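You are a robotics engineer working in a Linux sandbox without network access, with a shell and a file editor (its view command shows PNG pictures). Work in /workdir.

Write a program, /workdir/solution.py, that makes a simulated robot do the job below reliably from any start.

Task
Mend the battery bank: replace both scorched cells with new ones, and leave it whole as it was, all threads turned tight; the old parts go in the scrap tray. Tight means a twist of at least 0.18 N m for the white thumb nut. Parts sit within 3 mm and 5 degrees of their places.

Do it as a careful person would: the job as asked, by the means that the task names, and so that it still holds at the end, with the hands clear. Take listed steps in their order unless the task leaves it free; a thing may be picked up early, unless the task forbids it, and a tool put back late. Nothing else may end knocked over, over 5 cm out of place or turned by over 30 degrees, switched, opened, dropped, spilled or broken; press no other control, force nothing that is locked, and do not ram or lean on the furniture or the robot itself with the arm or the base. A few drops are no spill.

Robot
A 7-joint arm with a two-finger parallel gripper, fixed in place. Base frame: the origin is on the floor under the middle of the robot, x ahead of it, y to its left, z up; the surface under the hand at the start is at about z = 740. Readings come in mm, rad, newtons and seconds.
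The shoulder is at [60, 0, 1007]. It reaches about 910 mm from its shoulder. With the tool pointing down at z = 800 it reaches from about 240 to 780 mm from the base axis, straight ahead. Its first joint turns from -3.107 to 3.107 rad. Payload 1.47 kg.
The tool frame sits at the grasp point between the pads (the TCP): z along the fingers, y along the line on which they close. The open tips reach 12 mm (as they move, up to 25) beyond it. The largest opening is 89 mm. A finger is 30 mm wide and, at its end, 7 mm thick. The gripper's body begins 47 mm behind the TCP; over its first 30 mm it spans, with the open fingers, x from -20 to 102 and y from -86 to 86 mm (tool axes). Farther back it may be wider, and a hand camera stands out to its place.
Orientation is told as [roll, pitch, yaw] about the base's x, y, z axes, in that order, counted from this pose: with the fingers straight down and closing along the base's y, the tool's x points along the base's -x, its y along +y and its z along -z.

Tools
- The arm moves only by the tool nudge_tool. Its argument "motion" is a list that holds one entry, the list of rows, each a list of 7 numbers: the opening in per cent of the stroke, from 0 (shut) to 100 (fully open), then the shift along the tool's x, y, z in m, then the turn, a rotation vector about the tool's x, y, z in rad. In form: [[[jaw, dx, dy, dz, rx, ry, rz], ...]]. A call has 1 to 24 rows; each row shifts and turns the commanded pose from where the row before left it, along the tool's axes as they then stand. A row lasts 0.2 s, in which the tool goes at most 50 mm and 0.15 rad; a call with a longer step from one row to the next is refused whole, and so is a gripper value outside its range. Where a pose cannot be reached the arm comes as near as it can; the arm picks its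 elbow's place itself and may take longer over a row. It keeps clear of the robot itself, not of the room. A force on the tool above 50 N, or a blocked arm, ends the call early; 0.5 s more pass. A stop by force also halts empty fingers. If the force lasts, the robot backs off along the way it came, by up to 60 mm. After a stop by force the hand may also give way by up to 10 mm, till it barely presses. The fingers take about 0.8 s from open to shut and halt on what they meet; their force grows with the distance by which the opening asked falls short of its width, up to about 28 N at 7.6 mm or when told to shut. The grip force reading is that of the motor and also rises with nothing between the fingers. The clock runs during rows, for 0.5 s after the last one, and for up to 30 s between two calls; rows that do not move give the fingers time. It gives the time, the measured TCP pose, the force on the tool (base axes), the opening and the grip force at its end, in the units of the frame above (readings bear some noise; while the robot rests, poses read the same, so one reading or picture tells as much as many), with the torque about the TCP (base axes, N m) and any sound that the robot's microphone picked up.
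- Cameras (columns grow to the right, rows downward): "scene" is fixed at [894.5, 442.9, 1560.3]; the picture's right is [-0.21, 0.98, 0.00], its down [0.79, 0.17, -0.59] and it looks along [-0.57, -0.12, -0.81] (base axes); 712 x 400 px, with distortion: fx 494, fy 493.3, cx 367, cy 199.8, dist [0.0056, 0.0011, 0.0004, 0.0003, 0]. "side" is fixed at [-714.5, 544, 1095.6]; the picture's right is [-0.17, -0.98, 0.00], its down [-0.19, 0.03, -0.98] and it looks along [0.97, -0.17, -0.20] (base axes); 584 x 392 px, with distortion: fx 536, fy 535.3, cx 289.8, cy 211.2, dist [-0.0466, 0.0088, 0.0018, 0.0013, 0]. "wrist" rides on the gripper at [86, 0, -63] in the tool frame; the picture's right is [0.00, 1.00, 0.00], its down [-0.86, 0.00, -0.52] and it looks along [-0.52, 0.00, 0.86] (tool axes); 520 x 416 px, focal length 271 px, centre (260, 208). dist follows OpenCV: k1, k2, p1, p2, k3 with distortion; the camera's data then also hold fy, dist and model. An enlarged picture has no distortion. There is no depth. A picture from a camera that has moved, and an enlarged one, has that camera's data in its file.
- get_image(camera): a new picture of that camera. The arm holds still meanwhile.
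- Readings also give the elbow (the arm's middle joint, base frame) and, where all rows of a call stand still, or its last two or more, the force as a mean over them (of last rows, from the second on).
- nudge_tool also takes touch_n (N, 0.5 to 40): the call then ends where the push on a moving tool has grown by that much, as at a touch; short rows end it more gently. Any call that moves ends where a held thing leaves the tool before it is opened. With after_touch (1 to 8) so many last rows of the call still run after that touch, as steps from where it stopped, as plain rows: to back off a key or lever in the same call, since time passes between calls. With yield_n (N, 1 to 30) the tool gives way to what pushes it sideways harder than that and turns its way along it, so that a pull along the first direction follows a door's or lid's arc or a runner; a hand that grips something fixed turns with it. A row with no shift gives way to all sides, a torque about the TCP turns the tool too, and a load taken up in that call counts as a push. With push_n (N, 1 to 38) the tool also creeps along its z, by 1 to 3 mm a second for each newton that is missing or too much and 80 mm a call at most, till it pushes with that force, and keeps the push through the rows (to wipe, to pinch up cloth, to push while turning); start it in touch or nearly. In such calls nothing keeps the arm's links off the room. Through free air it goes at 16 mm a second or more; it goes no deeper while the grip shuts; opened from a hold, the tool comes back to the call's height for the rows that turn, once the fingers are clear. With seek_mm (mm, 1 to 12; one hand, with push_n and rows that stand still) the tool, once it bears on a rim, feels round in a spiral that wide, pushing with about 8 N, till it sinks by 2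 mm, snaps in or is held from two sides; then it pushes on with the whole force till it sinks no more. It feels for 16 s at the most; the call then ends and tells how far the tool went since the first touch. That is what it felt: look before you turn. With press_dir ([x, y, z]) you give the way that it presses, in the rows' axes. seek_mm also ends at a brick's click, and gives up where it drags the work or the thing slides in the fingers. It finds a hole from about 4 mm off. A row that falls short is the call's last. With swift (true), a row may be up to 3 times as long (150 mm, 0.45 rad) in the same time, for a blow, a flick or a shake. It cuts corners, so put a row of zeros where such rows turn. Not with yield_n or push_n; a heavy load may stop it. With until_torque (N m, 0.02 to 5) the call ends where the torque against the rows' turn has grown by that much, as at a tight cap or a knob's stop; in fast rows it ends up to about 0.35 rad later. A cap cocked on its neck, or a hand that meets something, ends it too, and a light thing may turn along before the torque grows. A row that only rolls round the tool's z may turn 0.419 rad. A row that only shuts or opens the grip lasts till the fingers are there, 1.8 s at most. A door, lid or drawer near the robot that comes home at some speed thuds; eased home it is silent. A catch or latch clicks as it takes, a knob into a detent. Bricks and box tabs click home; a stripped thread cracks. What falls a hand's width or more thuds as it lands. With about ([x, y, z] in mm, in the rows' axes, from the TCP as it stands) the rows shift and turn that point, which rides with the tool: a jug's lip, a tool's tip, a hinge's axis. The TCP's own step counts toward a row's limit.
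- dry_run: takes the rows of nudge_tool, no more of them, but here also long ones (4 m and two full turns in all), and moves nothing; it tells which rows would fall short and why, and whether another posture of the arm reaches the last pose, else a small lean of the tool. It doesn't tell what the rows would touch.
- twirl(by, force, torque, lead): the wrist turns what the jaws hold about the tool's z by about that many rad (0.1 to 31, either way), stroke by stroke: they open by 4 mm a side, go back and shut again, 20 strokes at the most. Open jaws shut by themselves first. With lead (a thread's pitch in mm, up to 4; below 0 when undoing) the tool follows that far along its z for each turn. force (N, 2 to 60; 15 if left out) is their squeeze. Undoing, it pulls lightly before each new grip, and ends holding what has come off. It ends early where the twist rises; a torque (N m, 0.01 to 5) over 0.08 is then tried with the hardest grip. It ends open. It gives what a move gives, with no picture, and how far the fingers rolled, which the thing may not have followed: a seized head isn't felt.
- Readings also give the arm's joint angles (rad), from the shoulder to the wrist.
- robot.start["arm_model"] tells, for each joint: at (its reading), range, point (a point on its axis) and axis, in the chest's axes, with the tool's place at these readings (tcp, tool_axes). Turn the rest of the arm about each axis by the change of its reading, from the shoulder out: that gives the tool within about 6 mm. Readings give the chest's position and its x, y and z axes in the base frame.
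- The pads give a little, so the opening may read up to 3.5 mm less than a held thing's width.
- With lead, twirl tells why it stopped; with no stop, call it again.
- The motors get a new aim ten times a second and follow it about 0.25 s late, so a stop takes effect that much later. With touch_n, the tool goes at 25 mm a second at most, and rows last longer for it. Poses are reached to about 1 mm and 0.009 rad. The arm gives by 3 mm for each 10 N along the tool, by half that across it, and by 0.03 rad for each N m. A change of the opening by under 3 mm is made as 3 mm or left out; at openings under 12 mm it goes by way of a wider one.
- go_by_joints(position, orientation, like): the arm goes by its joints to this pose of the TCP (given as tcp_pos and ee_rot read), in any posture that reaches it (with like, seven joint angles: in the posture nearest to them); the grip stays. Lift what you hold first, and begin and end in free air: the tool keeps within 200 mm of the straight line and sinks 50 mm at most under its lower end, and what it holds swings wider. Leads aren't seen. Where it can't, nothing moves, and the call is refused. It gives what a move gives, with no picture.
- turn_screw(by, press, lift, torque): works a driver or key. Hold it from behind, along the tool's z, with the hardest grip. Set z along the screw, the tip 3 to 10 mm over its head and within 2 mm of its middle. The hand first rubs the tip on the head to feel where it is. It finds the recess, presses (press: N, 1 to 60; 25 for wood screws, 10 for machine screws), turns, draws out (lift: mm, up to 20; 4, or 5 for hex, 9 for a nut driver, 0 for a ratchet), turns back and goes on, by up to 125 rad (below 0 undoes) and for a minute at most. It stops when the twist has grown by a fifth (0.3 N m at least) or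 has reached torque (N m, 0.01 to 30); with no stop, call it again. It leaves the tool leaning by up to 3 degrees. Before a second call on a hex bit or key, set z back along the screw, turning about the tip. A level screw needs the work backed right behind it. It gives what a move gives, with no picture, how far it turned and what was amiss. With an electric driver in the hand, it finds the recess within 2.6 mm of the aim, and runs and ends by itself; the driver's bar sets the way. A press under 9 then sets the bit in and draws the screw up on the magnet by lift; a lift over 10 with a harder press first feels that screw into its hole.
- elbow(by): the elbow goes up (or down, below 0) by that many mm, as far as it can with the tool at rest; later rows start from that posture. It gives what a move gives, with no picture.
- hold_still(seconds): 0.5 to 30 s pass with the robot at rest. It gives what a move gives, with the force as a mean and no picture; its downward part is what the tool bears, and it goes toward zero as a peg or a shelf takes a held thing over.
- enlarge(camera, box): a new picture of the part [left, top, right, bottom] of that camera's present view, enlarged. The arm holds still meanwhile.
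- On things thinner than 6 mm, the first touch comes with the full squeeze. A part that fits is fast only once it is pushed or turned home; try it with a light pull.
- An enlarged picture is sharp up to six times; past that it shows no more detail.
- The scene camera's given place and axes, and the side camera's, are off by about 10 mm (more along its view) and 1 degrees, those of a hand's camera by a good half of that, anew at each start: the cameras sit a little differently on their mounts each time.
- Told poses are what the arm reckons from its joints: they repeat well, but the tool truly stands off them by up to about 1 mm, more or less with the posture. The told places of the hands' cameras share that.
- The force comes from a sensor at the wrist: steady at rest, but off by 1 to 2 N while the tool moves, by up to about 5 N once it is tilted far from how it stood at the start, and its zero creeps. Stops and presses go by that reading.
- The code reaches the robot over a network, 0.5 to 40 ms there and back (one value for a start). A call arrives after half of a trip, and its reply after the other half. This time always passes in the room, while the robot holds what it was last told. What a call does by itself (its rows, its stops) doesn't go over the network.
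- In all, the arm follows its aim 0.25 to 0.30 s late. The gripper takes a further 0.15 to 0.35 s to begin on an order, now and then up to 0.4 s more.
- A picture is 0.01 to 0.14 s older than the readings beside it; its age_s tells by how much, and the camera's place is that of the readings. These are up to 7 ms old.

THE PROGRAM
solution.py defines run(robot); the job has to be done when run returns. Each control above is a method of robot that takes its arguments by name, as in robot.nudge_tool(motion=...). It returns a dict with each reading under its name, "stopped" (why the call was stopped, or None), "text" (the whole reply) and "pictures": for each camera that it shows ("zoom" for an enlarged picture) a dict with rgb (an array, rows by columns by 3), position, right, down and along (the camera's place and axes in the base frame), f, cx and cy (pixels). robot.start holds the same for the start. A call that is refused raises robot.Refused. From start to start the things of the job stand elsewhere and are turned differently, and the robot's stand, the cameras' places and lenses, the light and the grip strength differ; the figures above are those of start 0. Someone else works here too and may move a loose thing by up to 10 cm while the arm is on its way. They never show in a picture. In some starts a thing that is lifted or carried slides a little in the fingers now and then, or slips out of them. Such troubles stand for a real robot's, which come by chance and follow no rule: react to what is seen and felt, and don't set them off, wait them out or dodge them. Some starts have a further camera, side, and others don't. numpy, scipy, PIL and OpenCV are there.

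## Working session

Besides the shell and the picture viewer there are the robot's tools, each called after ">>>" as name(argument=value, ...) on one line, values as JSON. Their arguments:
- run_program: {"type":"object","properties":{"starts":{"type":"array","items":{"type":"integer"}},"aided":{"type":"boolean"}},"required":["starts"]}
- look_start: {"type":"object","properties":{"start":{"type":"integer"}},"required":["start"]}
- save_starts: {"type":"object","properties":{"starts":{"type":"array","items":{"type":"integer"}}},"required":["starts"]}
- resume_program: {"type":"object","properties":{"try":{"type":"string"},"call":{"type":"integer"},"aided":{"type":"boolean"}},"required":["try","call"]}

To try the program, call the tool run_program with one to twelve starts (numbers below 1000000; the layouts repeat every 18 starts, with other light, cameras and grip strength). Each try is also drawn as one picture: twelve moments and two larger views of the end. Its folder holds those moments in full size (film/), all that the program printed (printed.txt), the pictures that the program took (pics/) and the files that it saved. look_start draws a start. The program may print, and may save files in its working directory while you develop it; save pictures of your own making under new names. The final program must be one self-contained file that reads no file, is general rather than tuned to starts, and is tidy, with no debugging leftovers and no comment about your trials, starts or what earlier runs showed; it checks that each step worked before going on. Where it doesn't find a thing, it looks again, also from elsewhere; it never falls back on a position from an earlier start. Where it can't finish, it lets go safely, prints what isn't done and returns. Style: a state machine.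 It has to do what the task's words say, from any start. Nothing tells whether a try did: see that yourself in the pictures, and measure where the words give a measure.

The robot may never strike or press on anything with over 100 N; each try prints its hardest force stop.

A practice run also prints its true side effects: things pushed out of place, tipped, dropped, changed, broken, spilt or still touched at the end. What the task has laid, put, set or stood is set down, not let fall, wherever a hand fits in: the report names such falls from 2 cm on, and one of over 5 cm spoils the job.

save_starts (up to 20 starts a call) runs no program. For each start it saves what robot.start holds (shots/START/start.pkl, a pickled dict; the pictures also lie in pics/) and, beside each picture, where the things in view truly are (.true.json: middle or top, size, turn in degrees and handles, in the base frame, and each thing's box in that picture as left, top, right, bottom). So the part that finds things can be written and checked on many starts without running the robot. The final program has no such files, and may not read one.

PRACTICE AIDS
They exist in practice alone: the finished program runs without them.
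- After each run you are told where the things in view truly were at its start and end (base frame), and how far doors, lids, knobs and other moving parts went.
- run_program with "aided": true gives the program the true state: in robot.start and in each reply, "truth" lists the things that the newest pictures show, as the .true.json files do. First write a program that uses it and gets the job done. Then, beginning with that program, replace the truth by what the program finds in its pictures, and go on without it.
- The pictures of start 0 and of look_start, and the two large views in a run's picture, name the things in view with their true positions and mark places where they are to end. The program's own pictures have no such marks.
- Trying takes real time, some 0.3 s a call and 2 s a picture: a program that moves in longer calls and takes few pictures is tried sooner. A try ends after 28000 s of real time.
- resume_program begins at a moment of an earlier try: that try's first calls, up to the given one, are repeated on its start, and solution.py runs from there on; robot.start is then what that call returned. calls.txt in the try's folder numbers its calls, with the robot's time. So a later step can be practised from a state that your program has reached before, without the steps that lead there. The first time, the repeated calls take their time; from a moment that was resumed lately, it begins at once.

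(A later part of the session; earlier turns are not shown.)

```bash
cd /workdir/dev; ls; wc -l p1_vision.py p2_arm.py p3_job.py debug.py; cat p1_vision.py
```

```text
base.py
build.sh
debug.py
main.py
mont.py
p1_vision.py
p2_arm.py
p3_job.py
rp.py
t1.py
t2.py
t3.py
vt.py
x_roll.py
x_stop.py
  367 p1_vision.py
  143 p2_arm.py
  870 p3_job.py
   90 debug.py
 1470 total
"""Mend the battery bank: swap its scorched cells for new ones and close it up again.

Lengths are in mm and angles in rad. A pose is a 4 x 4 matrix in the base frame. The bank's own
frame has x along the row of cells (to the right as the robot sees it), y away from the robot
and its origin on the table.
"""
from functools import cached_property

import cv2
import numpy as np
from scipy.ndimage import map_coordinates
from scipy.optimize import least_squares
from scipy.spatial.transform import Rotation

# ---------------------------------------------------------------------------------- geometry

UP = np.array([0.0, 0.0, 1.0])
FINGERS_DOWN = np.diag([-1.0, 1.0, -1.0])


def frame(position=(0, 0, 0), axes=np.eye(3)):
    pose = np.eye(4)
    pose[:3, :3], pose[:3, 3] = axes, position
    return pose


def turn(vector):
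    return Rotation.from_rotvec(vector).as_matrix()


def turn_vector(axes):
    return Rotation.from_matrix(axes).as_rotvec()


def level(position, yaw):
    return frame(position, turn(UP * yaw))


def shifted(pose, shift):
    return frame(pose[:3, 3] + shift, pose[:3, :3])


def place(pose, points):
    return np.asarray(points, float) @ pose[:3, :3].T + pose[:3, 3]


def inverse(pose):
    return np.linalg.inv(pose)


def unit(vector):
    return vector / max(np.linalg.norm(vector), 1e-9)


def wrap(angle):
    return (angle + np.pi) % (2 * np.pi) - np.pi


def heading(vector):
    return np.arctan2(vector[1], vector[0])


def tilt(pose):
    return np.arccos(np.clip(pose[2, 2], -1, 1))


def swing(start, end):
    """The shortest turn that takes one direction to another, as a rotation vector."""
    axis = np.cross(start, end)
    return unit(axis) * np.arctan2(np.linalg.norm(axis), start @ end)


def apart(a, b):
    """Horizontal distance of two poses."""
    return np.linalg.norm(a[:2, 3] - b[:2, 3])


# ------------------------------------------------------------------------------------ shapes

ORANGE, RED, BLUE, GREY, PALE, DARK = range(6)
WHITE = (PALE, GREY)


class Part:
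    """A convex piece of a thing: an upright prism with rounded corners.

    `colour` names the map, or two maps, in which it stands out. A part with no height is a mark
    on a top face. Parts that are not `solid` are only looked at. Without `rim`, the top edge is
    left out of the outline.
    """

    def __init__(self, half_x, half_y, low, high, colour=None, corner=0.5, x=0, y=0, solid=True, rim=True):
        self.colour, self.flat, self.solid, self.rim = colour, high == low, solid and high > low, rim
        self.middle = np.array([x, y, (low + high) / 2])
        self.half = np.array([half_x, half_y, (high - low) / 2])
        angles = (np.arange(32) + 0.5) * np.pi / 16
        rays = np.column_stack([np.cos(angles), np.sin(angles)])
        ring = np.sign(rays) * (self.half[:2] - corner) + corner * rays + (x, y)
        self.corners = np.vstack([np.c_[ring, np.full(32, z)] for z in (low, high)])


def rod(radius, low, high, colour=None, **where):
    return Part(radius, radius, low, high, colour, corner=radius, **where)


SLOTS = (-65, -39, -13, 13, 39, 65)
STUDS = (-98, 98)
SOCKET_FLOOR, SOCKET_RIM, LID_SEAT, NUT_SEAT, STUD_TIP = 26, 46, 91, 99, 110
CELL_CAP, CELL_BAND, LID_HEIGHT, NUT_HEIGHT, TRAY_FLOOR = 64.0, 56.2, 26, 15, 4

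BANK = [Part(114.5, 41.8, 0, SOCKET_FLOOR, (GREY, DARK), corner=3),
        Part(82, 15, SOCKET_FLOOR, SOCKET_RIM, DARK, corner=3),
        *[rod(6, SOCKET_FLOOR, LID_SEAT, x=x) for x in STUDS],
        *[rod(3, LID_SEAT, STUD_TIP, x=x) for x in STUDS]]
LID = [Part(111, 18, 0, 8, ORANGE, corner=6), Part(35, 7, 8, LID_HEIGHT, corner=2)]
NUT = [rod(12.7, 4, NUT_HEIGHT, WHITE), rod(7, 0, 4), rod(3.3, NUT_HEIGHT, NUT_HEIGHT, DARK)]
NEW_CELL = [rod(9, 0, CELL_CAP, BLUE, rim=False), rod(8.1, CELL_CAP, CELL_CAP, PALE)]
OLD_CELL = [rod(9, 0, CELL_CAP, DARK, rim=False), rod(8.1, CELL_CAP, CELL_CAP, WHITE)]
TRAY = [Part(65, 55, 0, 30, RED, corner=9, solid=False), Part(65, 55, 0, TRAY_FLOOR),
        *[Part(2, 55, 0, 30, x=x) for x in (-63, 63)],
        *[Part(65, 2, 0, 30, y=y) for y in (-53, 53)]]


def fingertip(gap):
    """How far the fingertips reach beyond the TCP at this opening."""
    return np.interp(gap, [0, 18, 26, 36, 53, 89], [24.4, 25.4, 25.5, 24.4, 22.3, 12.4])


def finger_shape(gap):
    tip = fingertip(gap)
    return [Part(15.5, thick / 2, low, high, y=side * (gap + thick) / 2)
            for side in (-1, 1) for thick, low, high in ((9, tip - 15, tip), (15, -22, tip - 15))]


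def hand_shape(gap):
    return [*finger_shape(gap),
            *[Part(10, 14, -36, -20, y=side * (gap / 2 + 14)) for side in (-1, 1)],
            Part(10, min(gap / 2 + 50, 88), -82, -36), Part(25, 51, -82, -47),
            Part(48, 51, -182, -82, x=-10), Part(44, 15, -150, -66, x=64)]


class Boxes:
    """Oriented boxes round the solid parts of some things, for tests of room and of sight."""

    def __init__(self, placed_shapes):
        parts = [(pose, part) for shape, pose in placed_shapes for part in shape if part.solid]
        self.middles = np.array([place(pose, p.middle) for pose, p in parts]).reshape(-1, 3)
        self.axes = np.array([pose[:3, :3] for pose, _ in parts]).reshape(-1, 3, 3)
        self.halves = np.array([p.half for _, p in parts]).reshape(-1, 3)

    def distance(self, other, poses=(np.eye(4),)):
        """The least distance to the other boxes while these are taken through the poses."""
        poses = np.asarray(poses)
        axes = np.einsum('pij,njk->pnik', poses[:, :3, :3], self.axes)
        middles = np.einsum('pij,nj->pni', poses[:, :3, :3], self.middles) + poses[:, None, :3, 3]
        cosines = np.abs(axes.swapaxes(2, 3)[:, :, None] @ other.axes)
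        offsets = other.middles - middles[:, :, None]
        own = (np.abs(np.einsum('pnij,pnmi->pnmj', axes, offsets)) - self.halves[:, None]
               - np.einsum('pnmij,mj->pnmi', cosines, other.halves))
        theirs = (np.abs(np.einsum('mij,pnmi->pnmj', other.axes, offsets)) - other.halves
                  - np.einsum('pnmij,ni->pnmj', cosines, self.halves))
        return np.maximum(own.max(-1), theirs.max(-1)).min(initial=np.inf)

    def hide(self, points, eye):
        """Which of the points lie behind a box, as seen from the eye."""
        starts = np.einsum('mij,nmi->nmj', self.axes, points[:, None] - self.middles)
        rays = np.einsum('mij,ni->nmj', self.axes, eye - points)
        rays[np.abs(rays) < 1e-9] = 1e-9
        halves = np.maximum(self.halves - 0.6, 0.1)
        a, b = (-halves - starts) / rays, (halves - starts) / rays
        enter, leave = np.minimum(a, b).max(-1), np.maximum(a, b).min(-1)
        return ((enter < leave) & (leave > 0.01) & (enter < 1)).any(1)


# ------------------------------------------------------------------------------------ vision

WOOD_HUE = np.array([0.31, 0.42])


def ramp(values, zero, one):
    return np.clip((values - zero) / (one - zero), 0, 1)


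class Camera:
    """What has been learnt about a camera: its true place on its mount, and its colour cast."""

    def __init__(self):
        self.mount = np.zeros(6)
        self.cast = np.zeros(2)
        self.wood_light = np.log(100.0)


class View:
    """One picture, with the means to go between its pixels and the base frame."""

    def __init__(self, picture, camera, fingers=()):
        self.camera, self.fingers = camera, list(fingers)
        self.rgb = np.asarray(picture['rgb'])
        self.size = np.array(self.rgb.shape[1::-1])
        self.focal = float(picture['f'])
        self.centre = np.array([picture['cx'], picture['cy']]) - 0.5
        axes = np.column_stack([picture[name] for name in ('right', 'down', 'along')])
        self.told = frame(picture['position'], turn(turn_vector(axes)))

    @property
    def pose(self):
        return self.told @ frame(self.camera.mount[:3], turn(self.camera.mount[3:]))

    def pixels(self, points):
        pose = self.pose
        local = (points - pose[:3, 3]) @ pose[:3, :3]
        return self.centre + self.focal * local[..., :2] / np.maximum(local[..., 2:], 1.0)

    def points(self, pixels, height):
        """Where the rays through these pixels meet the level plane at this height."""
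        pose, flat = self.pose, (np.asarray(pixels) - self.centre) / self.focal
        rays = np.concatenate([flat, np.ones_like(flat[..., :1])], -1) @ pose[:3, :3].T
        return pose[:3, 3] + rays * (height - pose[2, 3]) / np.minimum(rays[..., 2:], -1e-3)

    def scale(self, point):
        """Pixels per mm at this point."""
        pose = self.pose
        return self.focal / max((point - pose[:3, 3]) @ pose[:3, 2], 20.0)

    def shows(self, pixels, border=2):
        return ((pixels >= border) & (pixels <= self.size - 1 - border)).all(-1)

    @cached_property
    def logs(self):
        return np.log(cv2.GaussianBlur(self.rgb.astype(np.float32), (0, 0), 0.8) + 4)

    @cached_property
    def maps(self):
        """One map per colour name, rising by about 1 from a background into that colour."""
        red, green, blue = np.moveaxis(self.logs, -1, 0)
        redness, yellowness = red - green - self.camera.cast[0], green - blue - self.camera.cast[1]
        warmth = redness + yellowness
        paleness = (green + np.minimum(np.minimum(redness - 0.12, 0), 0.14 - yellowness)
                    - self.camera.wood_light + 0.28) / 0.4
        return np.stack([ramp(redness, 0.45, 0.7) * ramp(yellowness, 0.45, 0.7),
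                         ramp(redness, 0.55, 0.95) * ramp(yellowness, 0.65, 0.45),
                         ramp(warmth, 0.15, -0.45),
                         ramp(warmth, 0.68, 0.34),
                         paleness, -paleness]).astype(np.float32)

    def sample(self, colours, pixels):
        layers = np.broadcast_to(colours, pixels.shape[:-1])
        return map_coordinates(self.maps, [layers, pixels[..., 1], pixels[..., 0]],
                               order=1, mode='nearest')

    def blobs(self, mask, height, least, most):
        """Patches of the mask, laid on a level plane, whose area there is within the limits.

        Each comes as a level pose with its x along the patch's longer side.
        """
        count, labels, stats, _ = cv2.connectedComponentsWithStats(mask.astype(np.uint8))
        for label in np.flatnonzero(stats[:, cv2.CC_STAT_AREA] >= 8):
            if label:
                points = self.points(np.argwhere(labels == label)[:, ::-1], height)[:, :2]
                middle, (length, width), angle = cv2.minAreaRect(points.astype(np.float32))
                if least <= length * width <= most:
                    yield level([*middle, height], np.radians(angle + 90 * (width > length)))


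class Outline:
    """Points on the edges that a shape shows in a view, each with its outward direction there."""

    def __init__(self, view, shape, pose, others):
        eye = view.pose[:3, 3]
        self.view, self.scale = view, view.scale(place(pose, shape[0].middle))
        pieces, self.length = [], 1e-6
        for part in shape:
            faces_away = part.flat and unit(eye - place(pose, part.middle)) @ pose[:3, 2] < 0.15
            if part.colour is None or faces_away:
                continue
            points, normals, step = self.trace(part, pose)
            rest = [other for other in shape if other is not part and not part.flat]
            blockers = Boxes([(rest, pose), *others, *view.fingers])
            world = place(pose, points)
            seen = view.shows(view.pixels(world)) & ~blockers.hide(world, eye)
            traits = np.tile([*np.resize(part.colour, 2), step], (len(points), 1))
            pieces.append(np.c_[points, normals, traits][seen])
            self.length += step * len(points)
        table = np.vstack(pieces)
        self.points, self.normals = table[:, :3], table[:, 3:5]
        self.colours, self.weights = table[:, 5:7].T, table[:, 7]

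    def trace(self, part, pose):
        corners = self.view.pixels(place(pose, part.corners))
        hull = cv2.convexHull(corners.astype(np.float32), returnPoints=False).ravel()
        sides = corners[np.roll(hull, -1)] - corners[hull]
        lengths = np.maximum(np.linalg.norm(sides, axis=1), 1e-6)
        ends = np.cumsum(lengths)
        count = int(np.clip(ends[-1] / self.scale / 2.5, 16, 110))
        along = (np.arange(count) + 0.5) * ends[-1] / count
        side = np.searchsorted(ends, along)
        share = (1 - (ends[side] - along) / lengths[side])[:, None]
        points = (1 - share) * part.corners[hull][side] + share * part.corners[np.roll(hull, -1)][side]
        normals = sides[side][:, ::-1] * (1, -1) / lengths[side][:, None]
        kept = part.rim | (points[:, 2] < part.corners[-1, 2] - 1)
        return points[kept], normals[kept], min(ends[-1] / self.scale / count, 2.5)

    def steps(self, pixels, width):
        """By how much the colour falls off from so many pixels inside to as many outside."""
        return np.max([self.view.sample(colours, pixels - width * self.normals)
                       - self.view.sample(colours, pixels + width * self.normals)
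                       for colours in self.colours], axis=0)

    def contrast(self, pixels, width):
        """How well the colours inside and outside fit an edge at each pixel, from -1 to 1."""
        return np.clip(self.steps(pixels, max(width * self.scale, 1.4)), -1, 1) * self.view.shows(pixels, 0)

    def nearest_edges(self, pixels, reach):
        """For each pixel: how many mm outward the true edge lies, and how clear it is."""
        span, width = max(reach * self.scale, 2.5), max(0.35 * self.scale, 1.2)
        offsets = np.linspace(-span, span, 25)
        steps = self.steps(pixels + offsets[:, None, None] * self.normals, width)
        favoured = np.maximum(steps, 1e-6) * np.exp(-0.5 * (offsets[:, None] / span) ** 2)
        near_peak = np.abs(offsets[:, None] - offsets[favoured.argmax(0)]) <= 1.5 * width
        weights = np.maximum(steps, 1e-6) ** 3 * near_peak
        found = (weights * offsets[:, None]).sum(0) / weights.sum(0)
        return found / self.scale, np.clip((steps * near_peak).max(0), 0, 1)


def match(view, shape, guess, spread, others=(), pivot=None, least_seen=0.3):
    """Fit a shape's outline to a picture, starting from a guess of its pose.

    `spread` tells how far the guess may be off: three shifts along and three turns about the
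    axes of `pivot` (by default the base's axes at the thing's middle). `others` are placed
    shapes that may hide it. Returns the pose and the fit's quality, from 0 to 1, which drops
    where less than the share `least_seen` of the outline is in sight.
    """
    pivot = frame(place(guess, shape[0].middle)) if pivot is None else pivot
    spread, relative = np.asarray(spread, float), inverse(pivot) @ guess

    def poses(changes):
        moves = np.tile(np.eye(4), (len(changes), 1, 1))
        moves[:, :3, :3], moves[:, :3, 3] = turn(changes[:, 3:] * spread[3:]), changes[:, :3] * spread[:3]
        return pivot @ moves @ relative

    def outline_at(change):
        return Outline(view, shape, poses(change[None])[0], others)

    def pixels(outline, changes):
        moved = poses(changes)
        return view.pixels(outline.points @ moved[:, :3, :3].swapaxes(1, 2) + moved[:, None, :3, 3])

    change, random = np.zeros(6), np.random.default_rng(0)
    for count, scatter, width in ((1200, 1.0, 2.2), (400, 0.3, 1.5)):
        trials = change + np.vstack([np.zeros(6), random.normal(0, scatter, (count, 6))]) * (spread > 0)
        outline = outline_at(change)
        if len(outline.points) < 8:
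            return guess, 0.0
        scores = outline.contrast(pixels(outline, trials), width) @ outline.weights / outline.weights.sum()
        change = trials[np.argmax(scores - 0.01 * (trials ** 2).sum(1))]
    for reach in (2.5, 1.8, 1.2, 0.9, 0.9):
        outline = outline_at(change)
        spots = pixels(outline, change + np.vstack([np.zeros(6), 0.01 * np.eye(6)]))
        slopes = ((spots[1:] - spots[0]) * outline.normals).sum(-1) / (0.01 * outline.scale)
        errors, clarity = outline.nearest_edges(spots[0], reach)
        noise = max(0.4 * reach, 0.7 / outline.scale)
        weights = outline.weights / 8 * clarity ** 2 / (noise ** 2 + errors ** 2)
        change = change + np.linalg.solve(np.eye(6) + (slopes * weights) @ slopes.T,
                                          slopes @ (weights * errors) - change)
    outline = outline_at(change)
    found = outline.contrast(pixels(outline, change[None])[0], 0.7) @ outline.weights
    return poses(change[None])[0], max(found, 0.0) / max(outline.weights.sum(), least_seen * outline.length)
```

```bash
cd /workdir/dev; cat p2_arm.py; cat debug.py; cat build.sh
```

```text
# --------------------------------------------------------------------------------------- arm

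STROKE_WIDTH = 89.0
ROW_TURN, ROW_ROLL, ROWS_PER_CALL = 0.14, 0.4, 24
MOST_ROLL, WRIST_REACH = 2.25, 643.0


class Trouble(Exception):
    """A step did not work out; the job looks round again before it goes on."""


def tool_pose(position, yaw, lean=0.0):
    """Fingers down at this yaw, then leant about their closing line (above 0: camera on top)."""
    return frame(position, turn(UP * yaw) @ FINGERS_DOWN @ turn([0, lean, 0]))


def yaw_and_lean(pose):
    lean = swing(-UP, pose[:3, 2])
    return heading((turn(-lean) @ pose[:3, :3] @ FINGERS_DOWN)[:, 0]), lean


class Arm:
    """Moves the tool and keeps count of the pose that it has been told to hold."""

    def __init__(self, robot):
        self.robot, self.jaw = robot, 100.0
        start = robot.start
        self.shoulder = (np.array(start['chest position'])
                         + np.array(start['arm_model']['point'][1]) @ np.array(start['chest axes']))
        self.read(start)
        self.aim = self.pose

    def read(self, reply):
        self.pose = frame(reply['tcp_pos'],
                          Rotation.from_euler('xyz', reply['ee_rot']).as_matrix() @ FINGERS_DOWN)
        self.gap, self.last_joint = reply['finger_gap'], reply['joint angles'][6]
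        self.force = np.array(reply.get('mean force', reply['force']), float)

    # What the arm can do

    def bearing(self, pose):
        return heading(pose[:3, 3] - self.shoulder)

    def roll_at(self, pose):
        """About the angle that the last joint has at this pose."""
        roll = wrap(self.bearing(pose) - yaw_and_lean(pose)[0] - np.pi)
        return roll + 2 * np.pi * np.sign(self.last_joint) * (abs(roll) > 2.6 and roll * self.last_joint < 0)

    def wrist_frame(self, pose):
        """The tool's frame, rolled so that its x points along the wrist housing to the robot."""
        along, inward = pose[:3, 2], self.shoulder - place(pose, [0, 0, -247])
        inward = unit(inward - along * (inward @ along))
        return frame(pose[:3, 3], np.column_stack([inward, np.cross(along, inward), along]))

    def reaches(self, pose):
        stretch = np.linalg.norm(place(self.wrist_frame(pose), [76, 0, -247]) - self.shoulder)
        return 260 < stretch < WRIST_REACH and abs(self.roll_at(pose)) < MOST_ROLL

    def line(self, start, end, step):
        """Poses along a straight move, turning the way that the last joint allows."""
        (yaw, lean), end_lean = yaw_and_lean(start), yaw_and_lean(end)[1]
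        more_yaw = wrap(self.bearing(end) - self.bearing(start)) - self.roll_at(end) + self.roll_at(start)
        shift = end[:3, 3] - start[:3, 3]
        count = int(max(np.linalg.norm(shift) / step,
                        np.hypot(more_yaw, np.linalg.norm(end_lean - lean)) * 1.05 / ROW_TURN)) + 1
        return [frame(start[:3, 3] + share * shift, turn(lean + share * (end_lean - lean))
                      @ turn(UP * (yaw + share * more_yaw)) @ FINGERS_DOWN)
                for share in np.arange(1, count + 1) / count]

    # Moving

    def send(self, rows, **options):
        """Run rows; returns why they were stopped, or None."""
        reply = self.robot.nudge_tool(motion=[np.asarray(rows, float).tolist()], **options)
        self.read(reply)
        return reply['stopped']

    def follow(self, poses, **options):
        for first in range(0, len(poses), ROWS_PER_CALL):
            rows = []
            for pose in poses[first:first + ROWS_PER_CALL]:
                step, self.aim = inverse(self.aim) @ pose, pose
                rows.append([self.jaw, *step[:3, 3] / 1000, *turn_vector(step[:3, :3])])
            stopped = self.send(rows, **options)
            if stopped:
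                self.aim = self.pose
                return stopped
        return None

    def miss(self, pose):
        """How far the tool is off a pose: the shift, and the turn at a lever of 100 mm."""
        error = inverse(pose) @ self.pose
        return max(np.linalg.norm(error[:3, 3]), 100 * np.linalg.norm(turn_vector(error[:3, :3])))

    def move(self, goal, step=35.0, within=2.0):
        """A straight move through free air."""
        for _ in range(3):
            stopped = self.follow(self.line(self.aim, goal, step))
            if stopped:
                raise Trouble(f'a move was stopped: {stopped}')
            miss, error = self.miss(goal), inverse(self.aim) @ self.pose
            trust = 1.0 if miss > 1.5 else 0.4
            self.aim = self.aim @ frame(trust * error[:3, 3], turn(trust * turn_vector(error[:3, :3])))
            if miss <= within:
                return
        if miss > 5:
            raise Trouble('the arm did not get to where it was sent')

    def feel(self, shift, force=3.0):
        """A slow straight move that ends at a touch. Returns whether it touched."""
        start, way = self.aim, unit(np.asarray(shift, float))
        touched = self.follow(self.line(start, shifted(start, shift), 4.0), touch_n=force)
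        if touched:
            self.aim = shifted(start, way * ((self.pose[:3, 3] - start[:3, 3]) @ way))
        return bool(touched)

    def seek(self, radius, force=8.0):
        """Feel round on a rim until the held thing sinks in."""
        self.send([[self.jaw, 0, 0, 0, 0, 0, 0]] * 3, push_n=force, seek_mm=radius)
        self.aim = self.pose

    def roll(self, angle, advance=0.0, step=ROW_ROLL, **options):
        """Roll about the tool's z (above 0 tightens). Returns whether it was stopped."""
        count = int(abs(angle) / step) + 1
        return bool(self.follow([self.aim @ level(UP * advance * share, angle * share)
                                 for share in np.arange(1, count + 1) / count], **options))

    def roll_to(self, angle):
        if self.roll(angle - self.roll_at(self.aim)):
            raise Trouble('the hand met something while it rolled')

    def open(self, gap):
        self.jaw = min(100 * gap / STROKE_WIDTH, 100.0)
        self.rest(1)

    def close(self):
        self.jaw = 0.0
        self.rest(1)

    def rest(self, rows=2):
        self.send([[self.jaw, 0, 0, 0, 0, 0, 0]] * rows)


# ---- practice logging only
import builtins, time, pickle, traceback, sys
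_LOG = open('log.txt', 'w')
def _log(*a): builtins.print(*a, file=_LOG, flush=True)
def print(*a):
    _log('PRINT', *a); builtins.print(*[str(x)[:150] for x in a])
_S = {'n': 0, 'truth': [], 'clock': 0, 'job': None, 'pics': 0}
_NAMES = {'battery bank': 'battery bank case', 'scrap tray': 'scrap tray', 'lid': 'orange contact lid', 'thumb nut': 'white thumb nut', 'new cell': 'blue cell', 'sound cell': 'blue cell', 'scorched cell': 'scorched cell'}
def _r(v, d=1): return str(np.round(np.asarray(v, float), d).tolist()).replace(' ', '')
class _Robot:
    def __init__(s, r): s._r = r; s.start = r.start; s.Refused = r.Refused
    def __getattr__(s, name):
        def f(**k):
            r = getattr(s._r, name)(**k); _S['n'] += 1
            if r.get('truth'): _S['truth'] = r['truth']
            if 'tcp_pos' in r:
                _S['clock'] = r['clock']; j = _S['job']; p = np.array(r['tcp_pos'], float)
                if j is not None and j.bank.local is not None: p = place(inverse(j.bank.pose), p)
                kk = ' '.join(f'{a}={b}' for a, b in k.items() if a != 'motion')
                extra = [l for l in r['text'].split('\n') if not l.startswith(('clock', 'tcp', 'ee_', 'force', 'moment', 'finger_gap', 'grip', 'chest', 'elbow', 'joint', 'mean', 'stopped'))]
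                _log(f"  #{_S['n']} t{r['clock']:.0f} n{len(k['motion'][0]) if 'motion' in k else name} {kk} p{_r(p)} q7 {r['joint angles'][6]:.2f} F{_r(r['force'])} Mz{r['moment'][2]:.2f} gap{r['finger_gap']}", (r['stopped'] or '').replace('the force on the tool changed by as much as was asked', 'TOUCH').split('; the commanded')[0].split(': ', 1)[-1][:110], '|'.join(extra)[:200])
            return r
        return f
_fit = Bench.fit
def _fit2(self, thing, view, guess, spread, **options):
    pose, q = _fit(self, thing, view, guess, spread, **options); views = [view]; pivot = options
    caller = sys._getframe(1).f_code.co_name
    if caller == 'fits' and (q < 0.25 or view.focal < 272): return pose, q
    zs = np.concatenate([p.corners[:, 2] for p in thing.shape]); mid = place(pose, [0, 0, 32.5 if 'cell' in thing.name else (zs.min() + zs.max()) / 2])
    ts = [t for t in _S['truth'] if t['name'] == _NAMES[thing.name] and 'centre' in t]
    e = ''
    if ts:
        t = min(ts, key=lambda t: np.linalg.norm(t['centre'] - mid)); e = f"ERR{_r((mid - t['centre']) @ self.bank.pose[:3, :3])} ttilt {t['tilt']}"
        if thing in (self.bank, self.lid): e += f" dyaw {np.degrees(wrap(2 * (heading(pose[:3, 0]) - np.radians(t['yaw'])))) / 2:.1f}"
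    if caller != 'calibrate' or q < 0.7: _log(f" FIT#{_S['n']} {caller} {thing.name} q{q:.2f} at{_r(self.in_bank_frame(pose))} tilt{np.degrees(tilt(pose)):.1f} d{_r((pose - guess)[:3, 3] @ self.bank.pose[:3, :3])} {e}")
    shape = self.bank_shape() if thing is self.bank else thing.shape
    riders = [p for p in self.parts if p.carrier is thing]
    others = self.placed(thing, *riders) + [(p.shape, guess @ p.local) for p in riders]
    pk = lambda sh: [p.__dict__ for p in sh]
    _FITS.append(dict(n=_S['n'], caller=caller, name=thing.name, views=[(v.n, v.told, v.focal, v.centre, [(pk(s), p) for s, p in v.fingers]) for v in views], cam=dict(self.camera.__dict__), shape=pk(shape), guess=guess, spread=spread, pivot=pivot, others=[(pk(s), p) for s, p in others], pose=pose, q=q, truth=ts))
    return pose, q
_FITS = []
Bench.fit = _fit2
_vinit = View.__init__
def _vinit2(self, *a, **k):
    _vinit(self, *a, **k); self.n = _S['n']
View.__init__ = _vinit2
def _wrap(cls, name):
    f = getattr(cls, name)
    def g(self, *a, **k):
        if name != 'solve_mount': _log(f"{name} #{_S['n']} t{_S['clock']:.0f}", *[x.name for x in a if isinstance(x, Thing)])
        if name in _STATES and name not in ('locate', 'calibrate', 'recover'): _dump(self, name)
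        r = f(self, *a, **k)
        if name == 'solve_mount' and a[1] < 1: _log('  mount', _r(self.camera.mount, 3), 'table %.1f' % self.table, 'res', r, 'cast', _r(self.camera.cast, 2), 'light %.0f' % np.exp(self.camera.wood_light))
        return r
    g.__name__ = name; setattr(cls, name, g)
_STATES = 'locate calibrate look_round undo_nut lift_lid read_cells scrap_cell fit_cell close_lid fit_nut finish recover'.split()
_DUMPS = {}; RESUME = None
def _all(j): return [j.bank, j.tray, *j.parts, j.arm]
def _dump(j, name):
    A = _all(j)
    _DUMPS[_S['n']] = dict(state=name, things=[(None if t.carrier is None else A.index(t.carrier), t.local, t.last_pose, t.tight) for t in A[:-1]], cam=dict(j.camera.__dict__), table=j.table, aim=j.arm.aim, jaw=j.arm.jaw,
        over=[dict(rgb=v.rgb, f=v.focal, cx=v.centre[0] + .5, cy=v.centre[1] + .5, position=v.told[:3, 3], right=v.told[:3, 0], down=v.told[:3, 1], along=v.told[:3, 2]) for v in j.overviews])
def _restore(j, run, n):
    d = pickle.load(open(f'/workdir/runs/{run}/dumps.pkl', 'rb'))[n]; A = _all(j); _S['n'] = n
    for t, (c, t.local, t.last_pose, t.tight) in zip(A, d['things']): t.carrier = None if c is None else A[c]
    j.camera.__dict__.update(d['cam']); j.table = d['table']; j.arm.aim = d['aim']; j.arm.jaw = d['jaw']; j.overviews = [View(p, j.camera) for p in d['over']]
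    return d['state']
for _n in _STATES + 'solve_mount pick park insert set_down make_handy run_down tighten survey'.split(): _wrap(Job, _n)
def run(robot):
    t = time.time()
    job = _S['job'] = None
    try:
        rb = _Robot(robot)
        if RESUME:
            s0 = pickle.load(open(f"/workdir/runs/{RESUME[0]}/start.pkl", 'rb')); now = rb.start; rb.start = s0
        else: pickle.dump({k: v for k, v in robot.start.items()}, open('start.pkl', 'wb'))
        job = _S['job'] = Job(rb)
        if RESUME:
            pickle.dump(s0, open('start.pkl', 'wb')); job.arm.read(robot.hold_still(seconds=0.5)); st = _restore(job, *RESUME[:2]); _S['n'] += 1
            job.locate = getattr(job, RESUME[2] if len(RESUME) > 2 else st)
            job.locate, first = Job.locate.__get__(job), job.locate; job.first_state = first
        job.run()
    except Exception:
        _log(traceback.format_exc()); builtins.print(traceback.format_exc()[-600:])
    finally:
        pickle.dump(_FITS, open('fits.pkl', 'wb')); pickle.dump(_DUMPS, open('dumps.pkl', 'wb'))
        _log('real', time.time() - t, 'sim', _S['clock'])
#!/bin/bash
cd /workdir/dev
cat p1_vision.py p2_arm.py p3_job.py > main.py
if [ "$1" = final ]; then cp main.py ../solution.py; else sed "s/state, troubles = self.locate, 0/state, troubles = getattr(self, 'first_state', self.locate), 0/" main.py | cat - debug.py $1 > ../solution.py; fi
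python3 -m py_compile ../solution.py && rm -rf ../__pycache__
```

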